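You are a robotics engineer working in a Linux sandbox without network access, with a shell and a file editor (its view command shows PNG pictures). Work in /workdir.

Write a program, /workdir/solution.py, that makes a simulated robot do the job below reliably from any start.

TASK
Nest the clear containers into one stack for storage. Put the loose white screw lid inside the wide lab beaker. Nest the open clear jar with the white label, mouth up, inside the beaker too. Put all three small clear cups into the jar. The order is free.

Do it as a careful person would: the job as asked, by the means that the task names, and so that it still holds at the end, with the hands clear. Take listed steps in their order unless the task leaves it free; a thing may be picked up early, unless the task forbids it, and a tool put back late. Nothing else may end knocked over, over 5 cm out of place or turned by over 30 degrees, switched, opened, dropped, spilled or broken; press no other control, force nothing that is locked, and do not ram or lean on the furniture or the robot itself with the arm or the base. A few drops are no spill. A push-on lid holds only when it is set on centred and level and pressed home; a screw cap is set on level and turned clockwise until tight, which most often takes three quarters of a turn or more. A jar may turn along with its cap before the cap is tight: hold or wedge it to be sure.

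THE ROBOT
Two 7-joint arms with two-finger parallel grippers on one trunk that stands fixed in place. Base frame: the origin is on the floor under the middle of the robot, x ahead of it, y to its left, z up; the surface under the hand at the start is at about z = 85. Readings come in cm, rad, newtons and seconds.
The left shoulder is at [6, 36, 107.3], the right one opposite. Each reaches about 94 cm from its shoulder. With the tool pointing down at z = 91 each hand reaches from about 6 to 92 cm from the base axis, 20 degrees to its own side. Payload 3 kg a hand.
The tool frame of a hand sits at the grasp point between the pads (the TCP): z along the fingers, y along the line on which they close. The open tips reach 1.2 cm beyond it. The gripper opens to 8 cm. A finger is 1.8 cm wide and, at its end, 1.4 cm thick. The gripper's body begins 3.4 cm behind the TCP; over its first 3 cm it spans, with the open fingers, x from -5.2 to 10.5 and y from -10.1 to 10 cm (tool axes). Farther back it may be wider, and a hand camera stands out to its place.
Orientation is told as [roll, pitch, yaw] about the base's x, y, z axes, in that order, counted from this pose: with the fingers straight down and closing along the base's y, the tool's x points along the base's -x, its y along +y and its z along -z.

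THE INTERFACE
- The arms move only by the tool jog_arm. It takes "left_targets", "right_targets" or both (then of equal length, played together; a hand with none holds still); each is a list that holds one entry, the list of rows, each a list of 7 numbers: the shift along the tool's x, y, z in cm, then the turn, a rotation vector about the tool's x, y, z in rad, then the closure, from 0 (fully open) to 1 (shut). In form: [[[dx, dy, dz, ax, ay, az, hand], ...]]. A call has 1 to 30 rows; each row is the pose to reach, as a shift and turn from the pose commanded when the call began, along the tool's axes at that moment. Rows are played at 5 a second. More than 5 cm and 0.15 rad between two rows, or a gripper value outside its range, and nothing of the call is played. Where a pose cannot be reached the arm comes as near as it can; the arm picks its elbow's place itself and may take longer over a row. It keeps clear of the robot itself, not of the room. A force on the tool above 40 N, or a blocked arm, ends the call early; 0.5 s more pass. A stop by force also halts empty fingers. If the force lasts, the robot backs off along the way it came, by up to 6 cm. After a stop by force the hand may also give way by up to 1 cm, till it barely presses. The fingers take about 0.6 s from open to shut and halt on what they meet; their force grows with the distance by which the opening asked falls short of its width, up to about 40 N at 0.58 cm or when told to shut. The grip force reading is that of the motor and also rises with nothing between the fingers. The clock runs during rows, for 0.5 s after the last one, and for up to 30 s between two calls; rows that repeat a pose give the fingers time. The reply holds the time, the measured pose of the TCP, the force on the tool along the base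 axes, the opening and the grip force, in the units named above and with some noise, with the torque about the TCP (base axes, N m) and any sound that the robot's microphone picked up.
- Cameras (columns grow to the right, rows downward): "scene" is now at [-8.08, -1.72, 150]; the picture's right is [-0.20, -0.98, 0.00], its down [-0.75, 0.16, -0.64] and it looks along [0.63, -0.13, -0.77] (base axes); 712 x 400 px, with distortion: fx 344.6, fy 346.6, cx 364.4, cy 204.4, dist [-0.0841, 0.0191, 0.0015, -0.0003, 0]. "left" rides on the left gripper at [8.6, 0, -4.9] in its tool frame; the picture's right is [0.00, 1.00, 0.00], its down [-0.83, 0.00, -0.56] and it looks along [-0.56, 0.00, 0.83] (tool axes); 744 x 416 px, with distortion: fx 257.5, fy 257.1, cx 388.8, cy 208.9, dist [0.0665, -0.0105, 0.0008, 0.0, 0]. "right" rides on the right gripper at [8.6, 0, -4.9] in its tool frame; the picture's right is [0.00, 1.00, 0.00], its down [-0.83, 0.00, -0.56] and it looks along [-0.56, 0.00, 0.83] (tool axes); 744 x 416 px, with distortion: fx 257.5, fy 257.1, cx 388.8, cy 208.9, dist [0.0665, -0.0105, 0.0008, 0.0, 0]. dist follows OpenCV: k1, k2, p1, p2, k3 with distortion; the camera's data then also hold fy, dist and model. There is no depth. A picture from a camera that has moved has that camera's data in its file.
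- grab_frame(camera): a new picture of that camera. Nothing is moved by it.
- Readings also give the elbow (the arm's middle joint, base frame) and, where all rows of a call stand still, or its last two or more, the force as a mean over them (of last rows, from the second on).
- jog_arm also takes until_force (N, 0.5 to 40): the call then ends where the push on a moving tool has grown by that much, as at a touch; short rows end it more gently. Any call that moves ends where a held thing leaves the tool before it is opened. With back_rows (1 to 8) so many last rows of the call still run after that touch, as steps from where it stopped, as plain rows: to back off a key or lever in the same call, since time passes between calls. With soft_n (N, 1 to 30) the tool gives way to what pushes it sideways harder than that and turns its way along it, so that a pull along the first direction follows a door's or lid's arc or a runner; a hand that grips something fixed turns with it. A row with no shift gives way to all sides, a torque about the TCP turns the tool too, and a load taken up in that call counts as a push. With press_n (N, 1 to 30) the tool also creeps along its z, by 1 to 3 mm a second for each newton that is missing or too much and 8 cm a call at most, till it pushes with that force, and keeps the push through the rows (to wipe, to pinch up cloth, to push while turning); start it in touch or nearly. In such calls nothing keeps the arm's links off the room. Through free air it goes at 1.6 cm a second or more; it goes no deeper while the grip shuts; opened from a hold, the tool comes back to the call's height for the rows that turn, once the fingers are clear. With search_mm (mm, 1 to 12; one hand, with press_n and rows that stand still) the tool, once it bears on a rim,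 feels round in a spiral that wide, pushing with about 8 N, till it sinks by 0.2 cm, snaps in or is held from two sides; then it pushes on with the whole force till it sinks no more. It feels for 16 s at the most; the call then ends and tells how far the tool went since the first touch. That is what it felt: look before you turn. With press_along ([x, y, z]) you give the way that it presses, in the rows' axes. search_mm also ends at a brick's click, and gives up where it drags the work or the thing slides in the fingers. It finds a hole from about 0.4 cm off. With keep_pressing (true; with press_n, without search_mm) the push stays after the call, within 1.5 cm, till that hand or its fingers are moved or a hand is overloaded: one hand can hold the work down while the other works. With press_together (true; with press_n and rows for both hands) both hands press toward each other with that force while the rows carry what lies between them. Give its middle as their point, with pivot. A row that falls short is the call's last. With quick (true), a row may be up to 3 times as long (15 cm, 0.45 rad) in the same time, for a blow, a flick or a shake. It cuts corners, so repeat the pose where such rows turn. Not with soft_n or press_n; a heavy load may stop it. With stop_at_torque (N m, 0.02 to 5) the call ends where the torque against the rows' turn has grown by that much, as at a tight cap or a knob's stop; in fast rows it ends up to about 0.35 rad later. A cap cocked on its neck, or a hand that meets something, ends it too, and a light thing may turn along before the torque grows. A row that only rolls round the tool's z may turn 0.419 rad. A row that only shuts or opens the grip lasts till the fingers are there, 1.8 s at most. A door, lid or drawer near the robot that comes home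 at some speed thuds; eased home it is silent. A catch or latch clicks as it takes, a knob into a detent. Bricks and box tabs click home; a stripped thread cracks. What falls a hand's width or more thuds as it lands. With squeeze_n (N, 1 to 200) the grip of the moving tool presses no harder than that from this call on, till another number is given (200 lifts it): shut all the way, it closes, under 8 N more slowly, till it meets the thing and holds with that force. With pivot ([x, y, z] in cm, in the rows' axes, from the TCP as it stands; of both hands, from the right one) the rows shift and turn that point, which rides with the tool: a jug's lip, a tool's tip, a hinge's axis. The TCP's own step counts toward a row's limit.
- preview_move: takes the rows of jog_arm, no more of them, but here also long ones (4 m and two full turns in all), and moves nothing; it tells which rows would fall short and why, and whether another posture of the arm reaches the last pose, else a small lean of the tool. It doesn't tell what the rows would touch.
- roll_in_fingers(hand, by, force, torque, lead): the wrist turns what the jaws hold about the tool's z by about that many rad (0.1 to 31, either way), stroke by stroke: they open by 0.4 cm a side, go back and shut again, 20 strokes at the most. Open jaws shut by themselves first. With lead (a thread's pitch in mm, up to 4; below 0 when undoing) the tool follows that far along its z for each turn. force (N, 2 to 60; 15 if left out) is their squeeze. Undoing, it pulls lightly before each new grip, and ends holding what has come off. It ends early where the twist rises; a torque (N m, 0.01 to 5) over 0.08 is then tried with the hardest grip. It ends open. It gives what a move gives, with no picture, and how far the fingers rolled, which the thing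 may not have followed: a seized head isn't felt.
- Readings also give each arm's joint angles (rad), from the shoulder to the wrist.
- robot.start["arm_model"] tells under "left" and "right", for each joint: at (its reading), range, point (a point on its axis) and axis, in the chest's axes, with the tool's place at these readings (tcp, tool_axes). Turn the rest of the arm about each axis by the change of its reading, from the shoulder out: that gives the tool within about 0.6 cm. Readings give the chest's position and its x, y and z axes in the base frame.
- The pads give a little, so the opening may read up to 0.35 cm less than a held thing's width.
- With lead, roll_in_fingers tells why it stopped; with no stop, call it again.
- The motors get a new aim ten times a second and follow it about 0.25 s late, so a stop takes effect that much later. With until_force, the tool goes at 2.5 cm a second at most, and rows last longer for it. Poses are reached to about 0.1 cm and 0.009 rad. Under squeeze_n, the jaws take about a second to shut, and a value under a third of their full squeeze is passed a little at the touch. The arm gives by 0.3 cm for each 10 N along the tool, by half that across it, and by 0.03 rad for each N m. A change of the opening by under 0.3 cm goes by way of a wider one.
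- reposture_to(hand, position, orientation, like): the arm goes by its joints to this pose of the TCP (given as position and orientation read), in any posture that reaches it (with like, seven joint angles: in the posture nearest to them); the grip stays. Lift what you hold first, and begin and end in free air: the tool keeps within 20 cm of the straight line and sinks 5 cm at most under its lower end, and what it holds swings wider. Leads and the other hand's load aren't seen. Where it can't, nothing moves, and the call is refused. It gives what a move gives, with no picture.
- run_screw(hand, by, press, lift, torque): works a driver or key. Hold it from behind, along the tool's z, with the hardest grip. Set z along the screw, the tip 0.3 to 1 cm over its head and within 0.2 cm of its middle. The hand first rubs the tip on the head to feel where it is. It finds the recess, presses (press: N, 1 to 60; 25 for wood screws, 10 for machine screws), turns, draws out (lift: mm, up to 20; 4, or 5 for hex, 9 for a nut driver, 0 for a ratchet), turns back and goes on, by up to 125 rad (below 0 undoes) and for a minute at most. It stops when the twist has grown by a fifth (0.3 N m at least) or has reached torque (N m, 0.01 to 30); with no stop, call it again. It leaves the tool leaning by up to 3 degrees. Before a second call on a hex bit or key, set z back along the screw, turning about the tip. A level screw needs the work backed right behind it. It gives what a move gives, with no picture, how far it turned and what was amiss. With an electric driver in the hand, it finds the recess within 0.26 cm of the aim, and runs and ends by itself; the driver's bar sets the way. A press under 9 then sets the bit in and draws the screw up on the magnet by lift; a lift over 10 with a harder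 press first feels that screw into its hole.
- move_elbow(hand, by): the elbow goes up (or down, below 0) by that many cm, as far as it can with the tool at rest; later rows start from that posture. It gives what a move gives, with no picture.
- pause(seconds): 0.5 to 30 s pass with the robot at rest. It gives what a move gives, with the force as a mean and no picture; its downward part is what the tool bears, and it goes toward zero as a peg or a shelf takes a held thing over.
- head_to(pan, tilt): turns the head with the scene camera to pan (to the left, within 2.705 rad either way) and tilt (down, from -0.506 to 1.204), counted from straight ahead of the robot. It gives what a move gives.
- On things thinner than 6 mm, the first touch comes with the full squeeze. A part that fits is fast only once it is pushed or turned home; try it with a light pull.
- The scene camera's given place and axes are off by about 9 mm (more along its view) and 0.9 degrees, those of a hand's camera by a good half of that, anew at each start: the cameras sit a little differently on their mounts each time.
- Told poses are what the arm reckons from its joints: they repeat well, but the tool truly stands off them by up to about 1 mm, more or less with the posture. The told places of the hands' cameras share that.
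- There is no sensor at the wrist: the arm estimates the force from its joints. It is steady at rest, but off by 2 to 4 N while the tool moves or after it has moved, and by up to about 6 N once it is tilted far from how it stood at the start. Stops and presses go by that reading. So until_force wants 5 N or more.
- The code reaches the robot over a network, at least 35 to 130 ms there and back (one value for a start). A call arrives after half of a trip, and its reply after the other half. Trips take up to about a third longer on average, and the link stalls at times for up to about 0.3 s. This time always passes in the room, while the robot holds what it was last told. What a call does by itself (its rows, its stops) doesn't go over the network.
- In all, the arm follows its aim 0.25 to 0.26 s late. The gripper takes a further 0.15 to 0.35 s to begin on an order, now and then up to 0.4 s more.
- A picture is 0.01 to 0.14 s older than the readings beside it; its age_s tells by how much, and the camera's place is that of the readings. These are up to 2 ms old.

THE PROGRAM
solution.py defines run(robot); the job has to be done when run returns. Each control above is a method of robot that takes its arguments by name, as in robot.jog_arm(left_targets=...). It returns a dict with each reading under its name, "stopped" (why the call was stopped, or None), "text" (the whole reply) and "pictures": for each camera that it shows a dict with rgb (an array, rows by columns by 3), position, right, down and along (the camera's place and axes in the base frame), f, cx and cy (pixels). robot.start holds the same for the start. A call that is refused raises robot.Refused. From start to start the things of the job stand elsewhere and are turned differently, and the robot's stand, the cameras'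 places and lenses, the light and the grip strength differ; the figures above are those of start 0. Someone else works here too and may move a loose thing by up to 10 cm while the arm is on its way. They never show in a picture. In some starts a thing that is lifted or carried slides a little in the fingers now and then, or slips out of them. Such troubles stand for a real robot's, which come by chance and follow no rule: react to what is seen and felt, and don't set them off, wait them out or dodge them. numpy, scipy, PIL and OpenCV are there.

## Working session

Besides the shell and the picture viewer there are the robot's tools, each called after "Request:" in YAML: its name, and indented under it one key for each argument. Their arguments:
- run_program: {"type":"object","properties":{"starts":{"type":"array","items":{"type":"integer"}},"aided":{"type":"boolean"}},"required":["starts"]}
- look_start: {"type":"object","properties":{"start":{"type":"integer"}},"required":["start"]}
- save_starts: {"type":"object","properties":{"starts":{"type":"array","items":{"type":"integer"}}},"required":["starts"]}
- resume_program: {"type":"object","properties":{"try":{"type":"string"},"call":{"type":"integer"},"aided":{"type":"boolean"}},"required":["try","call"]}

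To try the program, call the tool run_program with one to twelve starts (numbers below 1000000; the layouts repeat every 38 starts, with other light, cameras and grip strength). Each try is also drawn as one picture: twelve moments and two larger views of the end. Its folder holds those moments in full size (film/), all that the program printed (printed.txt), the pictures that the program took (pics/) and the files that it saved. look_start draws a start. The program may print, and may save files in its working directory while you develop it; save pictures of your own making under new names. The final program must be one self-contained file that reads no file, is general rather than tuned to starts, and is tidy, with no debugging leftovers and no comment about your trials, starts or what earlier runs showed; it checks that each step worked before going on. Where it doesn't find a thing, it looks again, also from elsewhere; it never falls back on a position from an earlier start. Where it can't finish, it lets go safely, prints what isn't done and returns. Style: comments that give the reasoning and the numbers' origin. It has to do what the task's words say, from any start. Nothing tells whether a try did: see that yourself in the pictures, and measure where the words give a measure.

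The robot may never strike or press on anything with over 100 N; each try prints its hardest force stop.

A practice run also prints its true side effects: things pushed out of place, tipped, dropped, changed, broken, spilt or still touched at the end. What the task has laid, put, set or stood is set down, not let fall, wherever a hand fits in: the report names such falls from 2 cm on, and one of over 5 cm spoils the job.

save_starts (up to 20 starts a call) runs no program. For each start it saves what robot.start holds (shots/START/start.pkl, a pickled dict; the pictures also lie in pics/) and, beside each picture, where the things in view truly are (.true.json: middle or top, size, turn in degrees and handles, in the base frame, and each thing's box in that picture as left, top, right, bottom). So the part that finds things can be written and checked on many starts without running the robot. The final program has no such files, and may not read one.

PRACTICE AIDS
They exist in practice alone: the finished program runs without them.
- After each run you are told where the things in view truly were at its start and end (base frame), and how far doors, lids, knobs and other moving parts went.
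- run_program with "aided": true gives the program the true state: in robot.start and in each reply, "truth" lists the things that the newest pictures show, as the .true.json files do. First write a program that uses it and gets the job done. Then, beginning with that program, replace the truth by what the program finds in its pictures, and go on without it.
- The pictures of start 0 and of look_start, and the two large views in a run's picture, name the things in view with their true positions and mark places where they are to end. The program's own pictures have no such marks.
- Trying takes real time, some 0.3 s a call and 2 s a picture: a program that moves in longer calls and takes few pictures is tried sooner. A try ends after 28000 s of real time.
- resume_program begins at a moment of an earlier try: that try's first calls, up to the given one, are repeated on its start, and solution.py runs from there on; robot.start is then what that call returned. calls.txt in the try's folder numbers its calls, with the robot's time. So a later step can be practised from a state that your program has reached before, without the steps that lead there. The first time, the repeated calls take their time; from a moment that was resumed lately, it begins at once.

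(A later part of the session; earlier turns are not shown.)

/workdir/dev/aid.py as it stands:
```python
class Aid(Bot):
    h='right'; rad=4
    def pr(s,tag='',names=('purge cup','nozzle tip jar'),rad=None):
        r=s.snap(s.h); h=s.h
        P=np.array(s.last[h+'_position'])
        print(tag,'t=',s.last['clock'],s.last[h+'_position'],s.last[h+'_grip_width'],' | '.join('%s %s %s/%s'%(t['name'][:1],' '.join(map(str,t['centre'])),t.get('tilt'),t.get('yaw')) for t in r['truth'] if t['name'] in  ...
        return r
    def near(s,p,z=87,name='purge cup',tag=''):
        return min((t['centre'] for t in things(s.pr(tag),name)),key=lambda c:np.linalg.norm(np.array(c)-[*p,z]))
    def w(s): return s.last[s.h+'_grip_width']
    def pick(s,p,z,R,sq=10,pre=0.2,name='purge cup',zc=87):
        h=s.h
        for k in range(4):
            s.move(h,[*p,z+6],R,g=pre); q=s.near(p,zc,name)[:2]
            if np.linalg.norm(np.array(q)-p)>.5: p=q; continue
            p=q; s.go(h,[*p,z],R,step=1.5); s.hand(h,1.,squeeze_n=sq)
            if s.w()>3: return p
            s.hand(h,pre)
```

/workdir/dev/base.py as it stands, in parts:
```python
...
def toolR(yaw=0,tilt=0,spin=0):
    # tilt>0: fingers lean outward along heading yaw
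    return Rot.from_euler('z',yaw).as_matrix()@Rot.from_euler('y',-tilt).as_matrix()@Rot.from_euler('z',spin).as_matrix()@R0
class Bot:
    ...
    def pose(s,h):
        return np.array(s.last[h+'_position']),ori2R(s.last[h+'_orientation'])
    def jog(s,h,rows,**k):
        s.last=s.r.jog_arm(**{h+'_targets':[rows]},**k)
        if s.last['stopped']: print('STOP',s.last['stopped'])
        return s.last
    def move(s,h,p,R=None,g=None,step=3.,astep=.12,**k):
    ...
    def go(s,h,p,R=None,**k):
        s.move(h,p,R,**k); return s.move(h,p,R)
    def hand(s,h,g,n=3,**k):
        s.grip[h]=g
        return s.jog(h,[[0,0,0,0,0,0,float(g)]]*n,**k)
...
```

Request:
resume_program:
  try: "020_start0"
  call: 43
  aided: true

```text
start 0: the program ran to its end; ended at 118 s after 38 calls; force stops 0; side effects: none; picture: runs/021_start0/film.png
truly, at the start (base frame, cm): lid middle [66.0, -8.0, 85.7], turned -90.0 degrees; lab beaker middle [64.4, 3.3, 89.7], turned 13.0 degrees; nozzle tip jar middle [63.0, 15.6, 89.4], turned -175.0 degrees; purge cup middle [70.9, 13.1, 87.0], turned -77.0 degrees; purge cup middle [72.5, -24.1, 87.0], turned 103.0 degrees; purge cup middle [72.9, -13.2, 87.0], turned 37.0 degrees; lid middle [91.0, -12.0, 97.3], turned -90.0 degrees; sponge middle [81.0, -26.0, 86.6]; nozzle tip middle [79.0, 23.0, 86.5], turned -90.0 degrees; nozzle tip middle [79.0, 19.5, 86.5], turned -90.0 degrees; lab balance tare button middle [89.4, 26.0, 91.1], slid to -0.0 (shut 0.0, open 0.2); alcohol bottle middle [91.0, -12.0, 91.4], turned -90.0 degrees; pre-inked stamp middle [79.5, 47.0, 88.7], turned -85.0 degrees; nozzle tip middle [79.0, 16.0, 86.5], turned -90.0 degrees; lot card middle [72.0, 50.0, 85.0], turned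 -86.0 degrees; nozzle tip middle [79.0, 12.5, 86.5], turned -90.0 degrees
truly, at the end (base frame, cm): lid middle [66.0, -8.0, 85.7], turned -90.0 degrees; lab beaker middle [64.4, 3.3, 89.7], turned 13.0 degrees; nozzle tip jar middle [62.7, 15.6, 89.4], turned 174.0 degrees; purge cup middle [62.7, 15.6, 93.9], turned -73.0 degrees; purge cup middle [62.6, 15.5, 91.5], turned 98.0 degrees; purge cup middle [62.4, 15.7, 87.4], turned 29.0 degrees; nozzle tip middle [79.0, 16.0, 86.5], turned -90.0 degrees; nozzle tip middle [79.0, 12.5, 86.5], turned -90.0 degrees; nozzle tip middle [79.0, 19.5, 86.5], turned -90.0 degrees; nozzle tip middle [79.0, 23.0, 86.5], turned -90.0 degrees; lab balance tare button middle [89.4, 26.0, 91.1], slid to -0.0 (shut 0.0, open 0.2); pre-inked stamp middle [79.5, 47.0, 88.7], turned -85.0 degrees; white print button middle [99.0, 3.5, 96.6], slid to -0.0 (shut 0.0, open 0.4); sponge middle [81.0, -26.0, 86.6]; lot card middle [72.0, 50.0, 85.0], turned -86.0 degrees; lab balance side door middle [101.3, 21.8, 104.2], slid to 0.0 (shut 0.0, open 10.8)
truly, parts that move: lab balance tare button slides from 0 (shut) to 2 (open) mm: -0 at the start, -0 to -0 on the way, -0 at the end; degreaser spray bottle trigger turns from 0 (shut) to 20 (open) degrees: -0 at the start, -0 to -0 on the way, -0 at the end; white print button slides from 0 (shut) to 4 (open) mm: -0 at the start, -0 to -0 on the way, -0 at the end; lab balance side door slides from 0 (shut) to 108 (open) mm: 0 at the start, 0 to 0 on the way, 0 at the end; printer power switch turns from 0 (shut) to 90 (open) degrees: 90 at the start, 90 to 90 on the way, 90 at the end
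released t= 62.6 [63.01, 15.62, 95.33] 5.24 n 63.0 15.6 89.4 0/-175.0 | p 63.0 15.6 94.7 0/107.0 | p 63.0 15.6 91.9 0/38.0
 t= 68.5 [62.98, 15.59, 104.04] 3.58 n 63.0 15.6 89.4 0/-175.0 | p 63.0 15.6 101.4 1/-77.0 | p 63.0 15.6 94.7 0/107.0 | p 63.0 15.6 91.9 0/38.0
above t= 70.1 [63.0, 15.62, 101.86] 3.58 n 63.0 15.6 89.4 0/-175.0 | p 63.0 15.6 99.2 1/-77.0 | p 63.0 15.6 94.7 0/107.0 | p 63.0 15.6 91.9 0/38.0
nested t= 72.0 [62.99, 15.57, 100.16] 3.58 n 63.0 15.6 89.4 0/-175.0 | p 63.0 15.6 97.5 1/-77.0 | p 63.0 15.6 94.6 0/107.0 | p 63.0 15.6 91.9 0/38.0
f=[0.0, 2.1, -2.6] t= 76.2 [63.09, 15.66, 97.92] 3.58 n 63.1 15.9 89.4 1/-178.0 | p 63.1 15.7 95.3 2/-76.0 | p 63.1 15.8 92.7 2/106.0 | p 63.2 15.9 90.0 3/37.0
f=[-1.4, 2.2, 3.7] t= 80.5 [62.97, 15.63, 96.63] 3.55 n 63.0 15.8 89.4 0/-179.0 | p 62.9 15.7 94.1 3/-74.0 | p 62.9 15.8 91.7 1/104.0 | p 62.7 15.9 87.4 0/36.0
f=[0.6, 1.3, 4.3] t= 84.7 [62.93, 15.51, 96.38] 3.57 n 62.8 15.7 89.4 1/178.0 | p 62.8 15.6 93.9 3/-73.0 | p 62.7 15.7 91.6 1/102.0 | p 62.5 15.8 87.4 1/33.0
f=[-0.8, 2.1, 5.4] t= 89.6 [62.88, 15.5, 96.1] 3.52 n 62.8 15.5 89.4 0/176.0 | p 62.8 15.5 93.8 1/-73.0 | p 62.8 15.5 91.5 1/100.0 | p 62.6 15.6 87.4 0/31.0
f=[-1.0, 2.4, 1.4] t= 93.8 [62.88, 15.6, 95.92] 3.52 n 62.8 15.6 89.4 0/174.0 | p 62.8 15.6 93.8 1/-73.0 | p 62.7 15.6 91.5 1/98.0 | p 62.5 15.7 87.4 0/30.0
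f=[-0.2, 1.2, 3.3] t= 98.1 [62.88, 15.58, 95.9] 3.52 n 62.8 15.6 89.4 0/174.0 | p 62.8 15.6 93.8 1/-73.0 | p 62.8 15.6 91.5 1/98.0 | p 62.6 15.8 87.4 0/30.0
f=[0.4, -0.2, 2.7] t= 102.3 [62.83, 15.56, 95.91] 3.52 n 62.7 15.6 89.4 0/174.0 | p 62.7 15.6 93.8 1/-73.0 | p 62.7 15.6 91.5 1/98.0 | p 62.5 15.7 87.4 0/29.0
f=[-0.3, 0.4, 3.9] t= 106.6 [62.8, 15.58, 95.9] 3.52 n 62.7 15.6 89.4 0/174.0 | p 62.7 15.6 93.8 1/-73.0 | p 62.7 15.6 91.5 1/98.0 | p 62.5 15.7 87.4 0/29.0
f=[-2.0, 0.8, 2.5] t= 110.8 [62.83, 15.54, 95.93] 3.52 n 62.6 15.6 89.4 1/174.0 | p 62.7 15.5 93.9 2/-73.0 | p 62.6 15.5 91.5 2/98.0 | p 62.4 15.7 87.4 1/29.0
f=[-1.4, 0.8, 3.3] t= 115.1 [62.78, 15.54, 95.93] 3.52 n 62.7 15.5 89.4 0/174.0 | p 62.7 15.5 93.9 1/-72.0 | p 62.6 15.5 91.5 2/98.0 | p 62.4 15.7 87.4 0/29.0
end t= 118.1 [62.76, 15.46, 99.81] 5.22 n 62.7 15.6 89.4 0/174.0 | p 62.7 15.6 93.9 2/-73.0 | p 62.6 15.5 91.5 2/98.0 | p 62.4 15.7 87.4 0/29.0
```

```bash
cd /workdir && tail -42 runs/021_start0/calls.txt | tr '\n' ';'; cat > dev/e18.py <<'EOF'
AX=0   # direction of tilt axis in tool frame (deg): 0 = about tool x
def run(robot):
    b=Aid(robot); h=b.h='left'; R=toolR(); b.grip={'left':1.,'right':.35}
    b.last=robot.pause(seconds=.5)
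    ax=np.array([np.cos(np.radians(AX)),np.sin(np.radians(AX)),0]); T=.13
    def piv(): return [0,0,float(max(2,b.pose(h)[0][2]-93.3))]
    r=b.jog(h,[[0,0,0,*map(float,ax*T*i/5),1.] for i in range(1,6)],press_n=3,pivot=piv()); b.pr('tilt f=%s'%(r[h+'_wrist_force'],))
    for k in range(8):
        rows=[]; amp=.035; N=8
        for i in range(1,N+1):
            a=i*np.pi/3.5; m=amp*min(1,i/1,(N-i)/1)
            rows.append([0,0,0,float(m*np.cos(a)),float(m*np.sin(a)),0,1.])
        r=b.jog(h,rows,press_n=4,pivot=piv()); b.pr('f=%s'%(r[h+'_wrist_force'],))
        if b.pose(h)[0][2]<96.0: break
    r=b.jog(h,[[0,0,0,*map(float,-ax*T*i/5),1.] for i in range(1,6)],press_n=4,pivot=piv()); b.pr('back f=%s'%(r[h+'_wrist_force'],))
    b.hand(h,.35); b.move(h,b.pose(h)[0]+[0,0,4],R); b.pr('end')
EOF
cat dev/base.py dev/aid.py dev/e18.py > solution.py
```

```text
40 54.4 s grab_frame;41 55.3 s jog_arm;42 56.1 s jog_arm;43 56.2 s grab_frame;44 57.3 s pause;45 58.0 s jog_arm;46 58.8 s jog_arm;47 61.0 s jog_arm;48 62.6 s jog_arm;49 62.6 s grab_frame;50 63.8 s jog_arm;51 66.3 s jog_arm;52 68.5 s jog_arm;53 68.6 s grab_frame;54 69.4 s jog_arm;55 70.1 s jog_arm;56 70.2 s grab_frame;57 72.0 s jog_arm;58 72.1 s grab_frame;59 76.2 s jog_arm;60 76.3 s grab_frame;61 80.5 s jog_arm;62 80.6 s grab_frame;63 84.7 s jog_arm;64 84.8 s grab_frame;65 89.6 s jog_arm;66 89.7 s grab_frame;67 93.8 s jog_arm;68 93.9 s grab_frame;69 98.1 s jog_arm;70 98.2 s grab_frame;71 102.3 s jog_arm;72 102.4 s grab_frame;73 106.6 s jog_arm;74 106.7 s grab_frame;75 110.8 s jog_arm;76 110.9 s grab_frame;77 115.1 s jog_arm;78 115.2 s grab_frame;79 117.2 s jog_arm;80 118.1 s jog_arm;81 118.2 s grab_frame;
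```

Request:
resume_program:
  try: "021_start0"
  call: 58
  aided: true

```text
start 0: the program ran to its end; ended at 98 s after 24 calls; force stops 0; side effects: none; picture: runs/022_start0/film.png
truly, at the start (base frame, cm): lid middle [66.0, -8.0, 85.7], turned -90.0 degrees; lab beaker middle [64.4, 3.3, 89.7], turned 13.0 degrees; nozzle tip jar middle [63.0, 15.6, 89.4], turned -175.0 degrees; purge cup middle [70.9, 13.1, 87.0], turned -77.0 degrees; purge cup middle [72.5, -24.1, 87.0], turned 103.0 degrees; purge cup middle [72.9, -13.2, 87.0], turned 37.0 degrees; lid middle [91.0, -12.0, 97.3], turned -90.0 degrees; sponge middle [81.0, -26.0, 86.6]; nozzle tip middle [79.0, 23.0, 86.5], turned -90.0 degrees; nozzle tip middle [79.0, 19.5, 86.5], turned -90.0 degrees; lab balance tare button middle [89.4, 26.0, 91.1], slid to -0.0 (shut 0.0, open 0.2); alcohol bottle middle [91.0, -12.0, 91.4], turned -90.0 degrees; pre-inked stamp middle [79.5, 47.0, 88.7], turned -85.0 degrees; nozzle tip middle [79.0, 16.0, 86.5], turned -90.0 degrees; lot card middle [72.0, 50.0, 85.0], turned -86.0 degrees; nozzle tip middle [79.0, 12.5, 86.5], turned -90.0 degrees
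truly, at the end (base frame, cm): lid middle [66.0, -8.0, 85.7], turned -90.0 degrees; lab beaker middle [64.4, 3.3, 89.7], turned 13.0 degrees; nozzle tip jar middle [62.9, 16.2, 89.4], turned -173.0 degrees; purge cup middle [62.9, 16.1, 94.3], turned -73.0 degrees; purge cup middle [62.9, 16.2, 92.0], turned 106.0 degrees; purge cup middle [62.9, 15.8, 87.4], turned 34.0 degrees; nozzle tip middle [79.0, 16.0, 86.5], turned -90.0 degrees; nozzle tip middle [79.0, 12.5, 86.5], turned -90.0 degrees; nozzle tip middle [79.0, 19.5, 86.5], turned -90.0 degrees; nozzle tip middle [79.0, 23.0, 86.5], turned -90.0 degrees; lab balance tare button middle [89.4, 26.0, 91.1], slid to -0.0 (shut 0.0, open 0.2); pre-inked stamp middle [79.5, 47.0, 88.7], turned -85.0 degrees; white print button middle [99.0, 3.5, 96.6], slid to -0.0 (shut 0.0, open 0.4); sponge middle [81.0, -26.0, 86.6]; lot card middle [72.0, 50.0, 85.0], turned -86.0 degrees; lab balance side door middle [101.3, 21.8, 104.2], slid to 0.0 (shut 0.0, open 10.8)
truly, parts that move: lab balance tare button slides from 0 (shut) to 2 (open) mm: -0 at the start, -0 to -0 on the way, -0 at the end; white print button slides from 0 (shut) to 4 (open) mm: -0 at the start, -0 to -0 on the way, -0 at the end; lab balance side door slides from 0 (shut) to 108 (open) mm: 0 at the start, 0 to 0 on the way, 0 at the end; printer power switch turns from 0 (shut) to 90 (open) degrees: 90 at the start, 90 to 90 on the way, 90 at the end
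tilt f=[0.9, 1.6, 0.5] t= 74.7 [62.98, 16.39, 99.68] 3.58 n 63.0 15.7 89.4 1/-175.0 | p 63.0 16.1 97.1 6/-77.0 | p 63.0 15.8 94.5 6/107.0 | p 63.0 15.5 91.8 5/38.0
f=[0.2, -0.1, 0.5] t= 77.0 [62.98, 16.39, 99.01] 3.58 n 62.9 15.6 89.4 0/-175.0 | p 63.0 16.1 96.4 7/-76.0 | p 62.9 15.7 93.8 9/108.0 | p 62.9 15.3 91.2 8/38.0
f=[-0.9, 1.3, 1.7] t= 79.2 [63.0, 16.33, 98.24] 3.58 n 62.9 15.6 89.4 0/-175.0 | p 63.0 16.0 95.6 7/-76.0 | p 63.0 15.7 93.1 5/108.0 | p 62.9 15.5 90.4 5/38.0
f=[-0.4, 1.4, -0.7] t= 81.5 [63.02, 16.27, 97.34] 3.58 n 62.9 15.7 89.4 1/-175.0 | p 63.0 15.9 94.8 7/-76.0 | p 63.0 15.8 92.0 1/104.0 | p 62.9 15.2 87.5 1/32.0
f=[0.0, 2.0, 2.1] t= 83.7 [63.01, 16.08, 97.04] 3.57 n 63.0 15.6 89.4 1/-175.0 | p 63.0 15.8 94.5 5/-75.0 | p 63.0 15.7 92.0 0/104.0 | p 62.9 15.2 87.4 1/33.0
f=[0.5, 1.7, 4.1] t= 86.0 [63.03, 16.07, 96.93] 3.55 n 63.0 15.7 89.4 1/-173.0 | p 63.0 15.9 94.4 4/-74.0 | p 63.0 15.8 92.0 0/106.0 | p 63.0 15.3 87.4 1/34.0
f=[-1.8, 1.1, 2.0] t= 88.9 [63.04, 16.11, 96.82] 3.52 n 63.0 15.8 89.4 1/-173.0 | p 63.0 15.9 94.3 2/-73.0 | p 63.0 15.9 92.0 0/106.0 | p 62.9 15.4 87.4 1/35.0
f=[-1.5, -0.2, 2.1] t= 91.1 [63.05, 16.1, 96.78] 3.54 n 62.9 15.8 89.4 0/-173.0 | p 63.0 16.0 94.3 2/-73.0 | p 63.0 15.9 92.0 0/106.0 | p 62.9 15.4 87.4 0/34.0
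f=[0.0, 0.7, 3.3] t= 93.9 [63.05, 16.1, 96.79] 3.61 n 62.9 15.9 89.4 1/-173.0 | p 62.9 16.0 94.3 1/-73.0 | p 62.9 15.9 92.0 0/106.0 | p 62.9 15.4 87.5 1/34.0
back f=[0.1, -0.8, 4.3] t= 95.5 [63.03, 15.53, 96.82] 3.64 n 62.9 16.0 89.5 3/-173.0 | p 62.9 15.7 94.4 6/-73.0 | p 62.9 15.9 92.1 4/106.0 | p 62.9 15.7 87.5 3/34.0
end t= 98.4 [62.99, 15.67, 100.71] 5.17 n 62.9 16.2 89.4 0/-173.0 | p 62.9 16.1 94.3 2/-73.0 | p 62.9 16.2 92.0 1/106.0 | p 62.9 15.8 87.4 0/34.0
```

```bash
cd /workdir && cat > dev/e19.py <<'EOF'
def run(robot):
    b=Aid(robot); h=b.h='left'; R=toolR(); b.grip={'left':1.,'right':.35}
    b.last=robot.pause(seconds=.5)
    b.hand(h,.35); b.move(h,b.pose(h)[0]+[0,0,2.5],R); g=1-2.6/8; b.hand(h,g)
    J=b.near([63,15.6],89.4,'nozzle tip jar')[:2]
    b.go(h,[*J,97.4],R)
    def wob(amp,N=24):
        rows=[]
        for i in range(1,N+1):
            a=i*np.pi/4; m=amp*min(1,i/3,(N-i)/3)
            rows.append([0,0,0,float(m*np.cos(a)),float(m*np.sin(a)),0,g])
        return rows
    for F,amp in ((12,0),(28,0),(28,0),(28,.05),(20,.12)):
        r=b.jog(h,wob(amp),press_n=F,pivot=[0,0,3.5]); b.pr('F %s amp %s f=%s'%(F,amp,r[h+'_wrist_force'],))
        if b.pose(h)[0][2]<96.3: break
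    b.move(h,b.pose(h)[0]+[0,0,4],R); b.pr('end')
EOF
cat dev/base.py dev/aid.py dev/e19.py > solution.py
```

```text
(no output)
```

Request:
resume_program:
  try: "021_start0"
  call: 64
  aided: true

```text
start 0: the program ran to its end; ended at 121 s after 19 calls; force stops 0; side effects: none; picture: runs/023_start0/film.png
truly, at the start (base frame, cm): lid middle [66.0, -8.0, 85.7], turned -90.0 degrees; lab beaker middle [64.4, 3.3, 89.7], turned 13.0 degrees; nozzle tip jar middle [63.0, 15.6, 89.4], turned -175.0 degrees; purge cup middle [70.9, 13.1, 87.0], turned -77.0 degrees; purge cup middle [72.5, -24.1, 87.0], turned 103.0 degrees; purge cup middle [72.9, -13.2, 87.0], turned 37.0 degrees; lid middle [91.0, -12.0, 97.3], turned -90.0 degrees; sponge middle [81.0, -26.0, 86.6]; nozzle tip middle [79.0, 23.0, 86.5], turned -90.0 degrees; nozzle tip middle [79.0, 19.5, 86.5], turned -90.0 degrees; lab balance tare button middle [89.4, 26.0, 91.1], slid to -0.0 (shut 0.0, open 0.2); alcohol bottle middle [91.0, -12.0, 91.4], turned -90.0 degrees; pre-inked stamp middle [79.5, 47.0, 88.7], turned -85.0 degrees; nozzle tip middle [79.0, 16.0, 86.5], turned -90.0 degrees; lot card middle [72.0, 50.0, 85.0], turned -86.0 degrees; nozzle tip middle [79.0, 12.5, 86.5], turned -90.0 degrees
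truly, at the end (base frame, cm): lid middle [66.0, -8.0, 85.7], turned -90.0 degrees; lab beaker middle [64.4, 3.3, 89.7], turned 13.0 degrees; nozzle tip jar middle [63.1, 15.6, 89.4], turned 179.0 degrees; purge cup middle [63.1, 15.6, 94.0], turned -73.0 degrees; purge cup middle [63.0, 15.6, 91.5], turned 103.0 degrees; purge cup middle [62.8, 15.7, 87.4], turned 35.0 degrees; nozzle tip middle [79.0, 16.0, 86.5], turned -90.0 degrees; nozzle tip middle [79.0, 12.5, 86.5], turned -90.0 degrees; nozzle tip middle [79.0, 19.5, 86.5], turned -90.0 degrees; nozzle tip middle [79.0, 23.0, 86.5], turned -90.0 degrees; lab balance tare button middle [89.4, 26.0, 91.1], slid to -0.0 (shut 0.0, open 0.2); pre-inked stamp middle [79.5, 47.0, 88.7], turned -85.0 degrees; white print button middle [99.0, 3.5, 96.6], slid to -0.0 (shut 0.0, open 0.4); sponge middle [81.0, -26.0, 86.6]; lot card middle [72.0, 50.0, 85.0], turned -86.0 degrees; lab balance side door middle [101.3, 21.8, 104.2], slid to 0.0 (shut 0.0, open 10.8)
truly, parts that move: lab balance tare button slides from 0 (shut) to 2 (open) mm: -0 at the start, -0 to -0 on the way, -0 at the end; white print button slides from 0 (shut) to 4 (open) mm: -0 at the start, -0 to -0 on the way, -0 at the end; lab balance side door slides from 0 (shut) to 108 (open) mm: 0 at the start, 0 to 0 on the way, 0 at the end
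 t= 91.0 [62.87, 15.62, 98.67] 2.67 n 62.7 15.7 89.4 0/178.0 | p 62.7 15.7 93.9 1/-74.0 | p 62.7 15.7 91.5 1/102.0 | p 62.5 15.8 87.4 0/33.0
F 12 amp 0 f=[-0.3, 1.7, 12.4] t= 98.0 [62.78, 15.59, 97.26] 2.67 n 62.8 15.7 89.4 0/178.0 | p 62.8 15.7 94.0 1/-74.0 | p 62.8 15.7 91.5 1/102.0 | p 62.6 15.8 87.4 0/33.0
F 28 amp 0 f=[-1.4, 1.6, 28.1] t= 103.5 [62.95, 15.53, 97.31] 2.67 n 63.0 15.6 89.4 0/178.0 | p 63.0 15.6 94.0 1/-74.0 | p 63.0 15.6 91.5 2/102.0 | p 62.8 15.7 87.4 0/34.0
F 28 amp 0 f=[-0.6, 0.0, 27.9] t= 108.9 [62.96, 15.54, 97.34] 2.67 n 63.1 15.6 89.4 0/179.0 | p 63.1 15.6 94.1 1/-74.0 | p 63.0 15.6 91.5 1/102.0 | p 62.8 15.7 87.4 0/34.0
F 28 amp 0.05 f=[-0.9, 0.9, 27.1] t= 114.4 [63.0, 15.5, 97.17] 2.67 n 63.1 15.6 89.4 0/179.0 | p 63.1 15.6 93.9 1/-73.0 | p 63.0 15.6 91.5 1/103.0 | p 62.9 15.7 87.4 0/34.0
F 20 amp 0.12 f=[0.2, 1.5, 18.9] t= 119.8 [62.91, 15.48, 97.26] 2.68 n 63.1 15.6 89.4 0/179.0 | p 63.0 15.6 94.0 1/-73.0 | p 63.0 15.6 91.5 1/103.0 | p 62.8 15.7 87.4 0/35.0
end t= 120.8 [62.69, 15.58, 100.05] 2.67 n 63.1 15.6 89.4 0/179.0 | p 63.1 15.6 94.0 1/-73.0 | p 63.0 15.6 91.5 2/103.0 | p 62.8 15.7 87.4 0/35.0
```

```bash
cd /workdir && cat > dev/e20.py <<'EOF'
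SPIN=0; W=1.6
def fpush(b,J,zend,R):
    h=b.h; u=R[:,1]; c=np.array([*J,0])
    def at(d,z): return c+u*(d+W/2)+[0,0,z+1.2]
    b.move(h,at(1.6,94.8),R,g=1-W/8); b.go(h,at(1.6,94.4),R)
    z=94.0
    while z>zend+.01:
        z=max(zend,z-.4)
        b.move(h,at(1.6 if z>93.5 else 1.68,z),R,step=.1); b.pr('  tip %.1f f=%s'%(z,b.last[h+'_wrist_force']))
        if b.last[h+'_wrist_force'][2]>20: break
    b.move(h,at(1.5,z+.2),R); b.move(h,at(1.5,97),R); b.pr('  out')
def run(robot):
    b=Aid(robot); h='right'; b.grip[h]=1.; R=toolR(); Rp=toolR(spin=np.radians(SPIN))
    b.last=robot.pause(seconds=.5)
    J=[63,15.6]
    b.move(h,[*J,95.3],R,step=.5); b.hand(h,.35); b.move(h,[*J,97],R); J=b.near(J,89.4,'nozzle tip jar','rel')[:2]
    fpush(b,J,91.9,Rp)
    b.move(h,[*J,102],R); a=[72.9,-13.2]; b.move(h,[*a,102],R)
    for k in range(3):
        a=b.pick(a,89.6,R,sq=10); b.move(h,[*a,102],R); b.move(h,[*J,102],R)
        if b.w()>3: break
    J=b.near(J,89.4,'nozzle tip jar')[:2]; b.go(h,[*J,99],R)
    b.move(h,[*J,95.3],R,step=.5); b.hand(h,.35); b.move(h,[*J,97],R); J=b.near(J,89.4,'nozzle tip jar','rel')[:2]
    fpush(b,J,92.3,Rp)
EOF
cat dev/base.py dev/aid.py dev/e20.py > solution.py
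```

```text
(no output)
```

Request:
resume_program:
  try: "015_start0"
  call: 13
  aided: true

```text
start 0: the program ran to its end; ended at 66 s after 41 calls; force stops 0; side effects: cup is still touched; picture: runs/024_start0/film.png
truly, at the start (base frame, cm): lid middle [66.0, -8.0, 85.7], turned -90.0 degrees; lab beaker middle [64.4, 3.3, 89.7], turned 13.0 degrees; nozzle tip jar middle [63.0, 15.6, 89.4], turned -175.0 degrees; purge cup middle [70.9, 13.1, 87.0], turned -77.0 degrees; purge cup middle [72.5, -24.1, 87.0], turned 103.0 degrees; purge cup middle [72.9, -13.2, 87.0], turned 37.0 degrees; lid middle [91.0, -12.0, 97.3], turned -90.0 degrees; sponge middle [81.0, -26.0, 86.6]; nozzle tip middle [79.0, 23.0, 86.5], turned -90.0 degrees; nozzle tip middle [79.0, 19.5, 86.5], turned -90.0 degrees; lab balance tare button middle [89.4, 26.0, 91.1], slid to -0.0 (shut 0.0, open 0.2); alcohol bottle middle [91.0, -12.0, 91.4], turned -90.0 degrees; pre-inked stamp middle [79.5, 47.0, 88.7], turned -85.0 degrees; nozzle tip middle [79.0, 16.0, 86.5], turned -90.0 degrees; lot card middle [72.0, 50.0, 85.0], turned -86.0 degrees; nozzle tip middle [79.0, 12.5, 86.5], turned -90.0 degrees
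truly, at the end (base frame, cm): lid middle [66.0, -8.0, 85.7], turned -90.0 degrees; lab beaker middle [64.4, 3.3, 89.7], turned 13.0 degrees; nozzle tip jar middle [62.7, 16.4, 90.3], turned -174.0 degrees; purge cup middle [70.9, 13.1, 87.0], turned -77.0 degrees; purge cup middle [62.9, 16.6, 92.6], turned 108.0 degrees; purge cup middle [62.9, 17.2, 94.9], turned 35.0 degrees; nozzle tip middle [79.0, 16.0, 86.5], turned -90.0 degrees; nozzle tip middle [79.0, 19.5, 86.5], turned -90.0 degrees; nozzle tip middle [79.0, 12.5, 86.5], turned -90.0 degrees; nozzle tip middle [79.0, 23.0, 86.5], turned -90.0 degrees; lab balance tare button middle [89.4, 26.0, 91.1], slid to -0.0 (shut 0.0, open 0.2); pre-inked stamp middle [79.5, 47.0, 88.7], turned -85.0 degrees; lot card middle [72.0, 50.0, 85.0], turned -86.0 degrees; lab balance side door middle [101.3, 21.8, 104.2], slid to 0.0 (shut 0.0, open 10.8); printer power switch middle [102.5, 9.5, 97.0], turned to 90.0 degrees (shut 0.0, open 90.0); balance pan middle [101.5, 32.0, 94.3], turned -90.0 degrees
truly, parts that move: lab balance tare button slides from 0 (shut) to 2 (open) mm: -0 at the start, -0 to -0 on the way, -0 at the end; lab balance side door slides from 0 (shut) to 108 (open) mm: 0 at the start, 0 to 0 on the way, 0 at the end; printer power switch turns from 0 (shut) to 90 (open) degrees: 90 at the start, 90 to 90 on the way, 90 at the end
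rel t= 23.0 [62.96, 15.64, 97.02] 5.14 n 63.0 15.6 89.4 0/-175.0 | p 63.1 15.6 92.0 2/105.0
  tip 93.6 f=[-0.5, 0.4, 6.3] t= 28.9 [63.01, 17.99, 95.08] 1.56 n 63.0 15.6 89.4 0/-175.0 | p 63.0 15.5 92.0 2/105.0
  tip 93.2 f=[-1.4, 0.0, 11.1] t= 31.0 [63.03, 18.11, 94.8] 1.57 n 63.0 15.7 89.4 1/-175.0 | p 63.0 15.4 91.9 9/105.0
  tip 92.8 f=[-1.3, -0.5, 21.0] t= 33.4 [63.08, 18.16, 94.76] 1.57 n 63.1 15.7 89.4 1/-175.0 | p 63.1 15.4 91.9 10/105.0
  out t= 35.3 [62.94, 17.69, 96.2] 1.57 n 62.9 15.4 89.4 0/-175.0 | p 62.9 15.1 91.8 10/105.0
 t= 40.5 [72.97, -13.23, 95.63] 6.36 p 72.9 -13.2 87.0 0/37.0
 t= 50.6 [63.0, 15.64, 102.2] 3.64 n 62.9 15.4 89.4 0/-175.0 | p 62.9 15.1 91.8 10/105.0 | p 63.0 15.8 99.8 4/36.0
rel t= 57.4 [62.93, 15.3, 96.25] 5.25 n 62.9 15.3 89.4 0/-173.0 | p 62.9 15.0 91.8 9/107.0 | p 62.9 15.4 94.3 9/36.0
  tip 93.6 f=[0.3, -1.1, 20.7] t= 64.1 [63.04, 17.72, 95.57] 3.84 n 63.1 16.3 89.7 12/-174.0 | p 63.3 16.6 92.0 16/108.0 | p 63.2 17.3 94.2 17/35.0
  out t= 65.9 [62.7, 17.63, 96.24] 3.83 n 62.7 16.4 90.3 9/-174.0 | p 62.9 16.6 92.6 15/108.0 | p 62.9 17.2 94.9 16/35.0
```

```bash
cd /workdir && cat > dev/e21.py <<'EOF'
def run(robot):
    b=Aid(robot); h=b.h='left'; R=toolR(); b.grip={'left':1.,'right':.35}
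    b.last=robot.pause(seconds=.5)
    b.hand(h,1.,squeeze_n=40)
    def wob(amp,N=16):
        rows=[]
        for i in range(1,N+1):
            a=i*np.pi/3; m=amp*min(1,i/2,(N-i)/2)
            rows.append([0,0,0,float(m*np.cos(a)),float(m*np.sin(a)),0,1.])
        return rows
    F=15; amp=.015; zl=1e9
    for k in range(16):
        z=b.pose(h)[0][2]
        if zl-z<.1: amp=min(.06,amp+.01)
        zl=z
        r=b.jog(h,wob(amp),press_n=F,pivot=[0,0,float(max(2,z-93.5))]); b.pr('F %s amp %.3f f=%s'%(F,amp,r[h+'_wrist_force'],))
        if b.pose(h)[0][2]<95.3: break
    b.hand(h,.35); b.move(h,b.pose(h)[0]+[0,0,4],R); b.pr('end')
EOF
cat dev/base.py dev/aid.py dev/e21.py > solution.py
```

```text
(no output)
```

Request:
resume_program:
  try: "021_start0"
  call: 58
  aided: true

```text
start 0: the program ran to its end; ended at 89 s after 11 calls; force stops 0; side effects: cup broken; picture: runs/025_start0/film.png
truly, at the start (base frame, cm): lid middle [66.0, -8.0, 85.7], turned -90.0 degrees; lab beaker middle [64.4, 3.3, 89.7], turned 13.0 degrees; nozzle tip jar middle [63.0, 15.6, 89.4], turned -175.0 degrees; purge cup middle [70.9, 13.1, 87.0], turned -77.0 degrees; purge cup middle [72.5, -24.1, 87.0], turned 103.0 degrees; purge cup middle [72.9, -13.2, 87.0], turned 37.0 degrees; lid middle [91.0, -12.0, 97.3], turned -90.0 degrees; sponge middle [81.0, -26.0, 86.6]; nozzle tip middle [79.0, 23.0, 86.5], turned -90.0 degrees; nozzle tip middle [79.0, 19.5, 86.5], turned -90.0 degrees; lab balance tare button middle [89.4, 26.0, 91.1], slid to -0.0 (shut 0.0, open 0.2); alcohol bottle middle [91.0, -12.0, 91.4], turned -90.0 degrees; pre-inked stamp middle [79.5, 47.0, 88.7], turned -85.0 degrees; nozzle tip middle [79.0, 16.0, 86.5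], turned -90.0 degrees; lot card middle [72.0, 50.0, 85.0], turned -86.0 degrees; nozzle tip middle [79.0, 12.5, 86.5], turned -90.0 degrees
truly, at the end (base frame, cm): lid middle [66.0, -8.0, 85.7], turned -90.0 degrees; lab beaker middle [64.4, 3.3, 89.7], turned 13.0 degrees; nozzle tip jar middle [63.1, 15.6, 89.4], turned -177.0 degrees; purge cup middle [63.1, 15.6, 92.6], turned -74.0 degrees; purge cup middle [63.1, 15.6, 90.4], turned 107.0 degrees; purge cup middle [63.0, 15.7, 87.4], turned 37.0 degrees; nozzle tip middle [79.0, 16.0, 86.5], turned -90.0 degrees; nozzle tip middle [79.0, 12.5, 86.5], turned -90.0 degrees; nozzle tip middle [79.0, 19.5, 86.5], turned -90.0 degrees; nozzle tip middle [79.0, 23.0, 86.5], turned -90.0 degrees; lab balance tare button middle [89.4, 26.0, 91.1], slid to -0.0 (shut 0.0, open 0.2); pre-inked stamp middle [79.5, 47.0, 88.7], turned -85.0 degrees; lot card middle [72.0, 50.0, 85.0], turned -86.0 degrees; white print button middle [99.0, 3.5, 96.6], slid to -0.0 (shut 0.0, open 0.4); sponge middle [81.0, -26.0, 86.6]; lab balance side door middle [101.3, 21.8, 104.2], slid to 0.0 (shut 0.0, open 10.8)
truly, parts that move: lab balance tare button slides from 0 (shut) to 2 (open) mm: -0 at the start, -0 to -0 on the way, -0 at the end; white print button slides from 0 (shut) to 4 (open) mm: -0 at the start, -0 to -0 on the way, -0 at the end; lab balance side door slides from 0 (shut) to 108 (open) mm: 0 at the start, 0 to 0 on the way, 0 at the end
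F 15 amp 0.015 f=[-0.9, 3.4, 11.1] t= 78.1 [63.16, 15.49, 96.47] 3.18 n 63.1 15.6 89.4 0/-175.0 | p 63.1 15.6 93.9 2/-75.0 | p 63.0 15.6 91.9 1/108.0 | p 63.0 15.6 87.4 0/39.0
F 15 amp 0.015 f=[-0.4, 0.8, 15.3] t= 82.0 [63.15, 15.54, 96.36] 3.38 n 63.1 15.6 89.4 0/-176.0 | p 63.1 15.6 93.8 2/-74.0 | p 63.1 15.7 91.8 1/107.0 | p 63.0 15.6 87.4 0/38.0
F 15 amp 0.015 f=[-0.6, 0.8, 14.9] t= 85.8 [63.17, 15.46, 95.05] 3.36 n 63.1 15.6 89.4 0/-177.0 | p 63.1 15.6 92.5 3/-74.0 | p 63.1 15.6 90.4 2/107.0 | p 63.0 15.7 87.4 0/37.0
end t= 88.9 [63.09, 15.61, 98.17] 5.16 n 63.1 15.6 89.4 0/-177.0 | p 63.1 15.6 92.6 3/-74.0 | p 63.1 15.6 90.4 2/107.0 | p 63.0 15.7 87.4 0/37.0
```

```bash
cd /workdir && cat > dev/e22.py <<'EOF'
def run(robot):
    b=Aid(robot); R=toolR()
    rng=np.random.default_rng(int(robot.start['pictures']['scene']['rgb'].sum()))
    J=np.array([63,15.6])
    def bring(h,a,z):
        nonlocal J
        b.h=h; Rs=toolR(spin=rng.uniform(-.3,.3))
        b.move(h,[*a,106],R,step=4.5)
        for k in range(4):
            b.quiet=True
            a=b.pick(a,89.7,R,sq=8); b.move(h,[*a,104],R); b.move(h,[*J,104],Rs)
            if b.w()<3: continue
            J=b.near(J,89.4,'nozzle tip jar')[:2]; b.go(h,[*J,z+2.2],Rs)
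            if b.w()>3: break
        J=b.near(J,89.4,'nozzle tip jar')[:2]
        b.move(h,[*J,z+1.8],Rs);b.move(h,[*J,z],Rs,step=.4); b.hand(h,.35); b.move(h,[*J,104],R); b.quiet=False; b.pr('put')
    b.move('right',[60,-25,117],R)
    bring('left',[70.9,13.1],95.15); b.move('left',[52,40,118],R,step=4.5)
    bring('right',[72.9,-13.2],97.9); bring('right',[72.5,-24.1],100.6)
    h='right'; g=1-2.6/8; b.hand(h,g); b.quiet=True
    J=b.near(J,89.4,'nozzle tip jar')[:2]; b.quiet=False; b.go(h,[*J,101.2],R)
    def wob(amp,N=8):
        rows=[]
        for i in range(1,N+1):
            a=i*np.pi/3; m=amp*min(1,(N-i))
            rows.append([0,0,0,float(m*np.cos(a)),float(m*np.sin(a)),0,g])
        return rows
    F=8; amp=.015; zl=1e9
    for k in range(20):
        z=b.pose(h)[0][2]
        if zl-z<.15:
            if F<24: F+=4
            else: amp+=.015
            if amp>.05: break
        zl=z
        r=b.jog(h,wob(amp),press_n=F,pivot=[0,0,float(max(2,z-93.5))]); b.pr('F %s/%.3f f=%s'%(F,amp,r[h+'_wrist_force'][2],))
        if b.pose(h)[0][2]<96.2: break
    b.move(h,b.pose(h)[0]+[0,0,4],R); b.pr('end')
EOF
python3 - <<'EOF'
s=open('/workdir/dev/aid.py').read()
s=s.replace("rad=4","rad=4; quiet=False").replace("        print(tag,'t=',s.last['clock'],s.last[h+'_position'],s.last[h+'_grip_width'],' | '","        if not s.quiet: print(tag,s.last[h+'_position'],' | '")
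open('/workdir/dev/aid.py','w').write(s)
EOF
cat dev/base.py dev/aid.py dev/e22.py > solution.py
```

```text
(no output)
```

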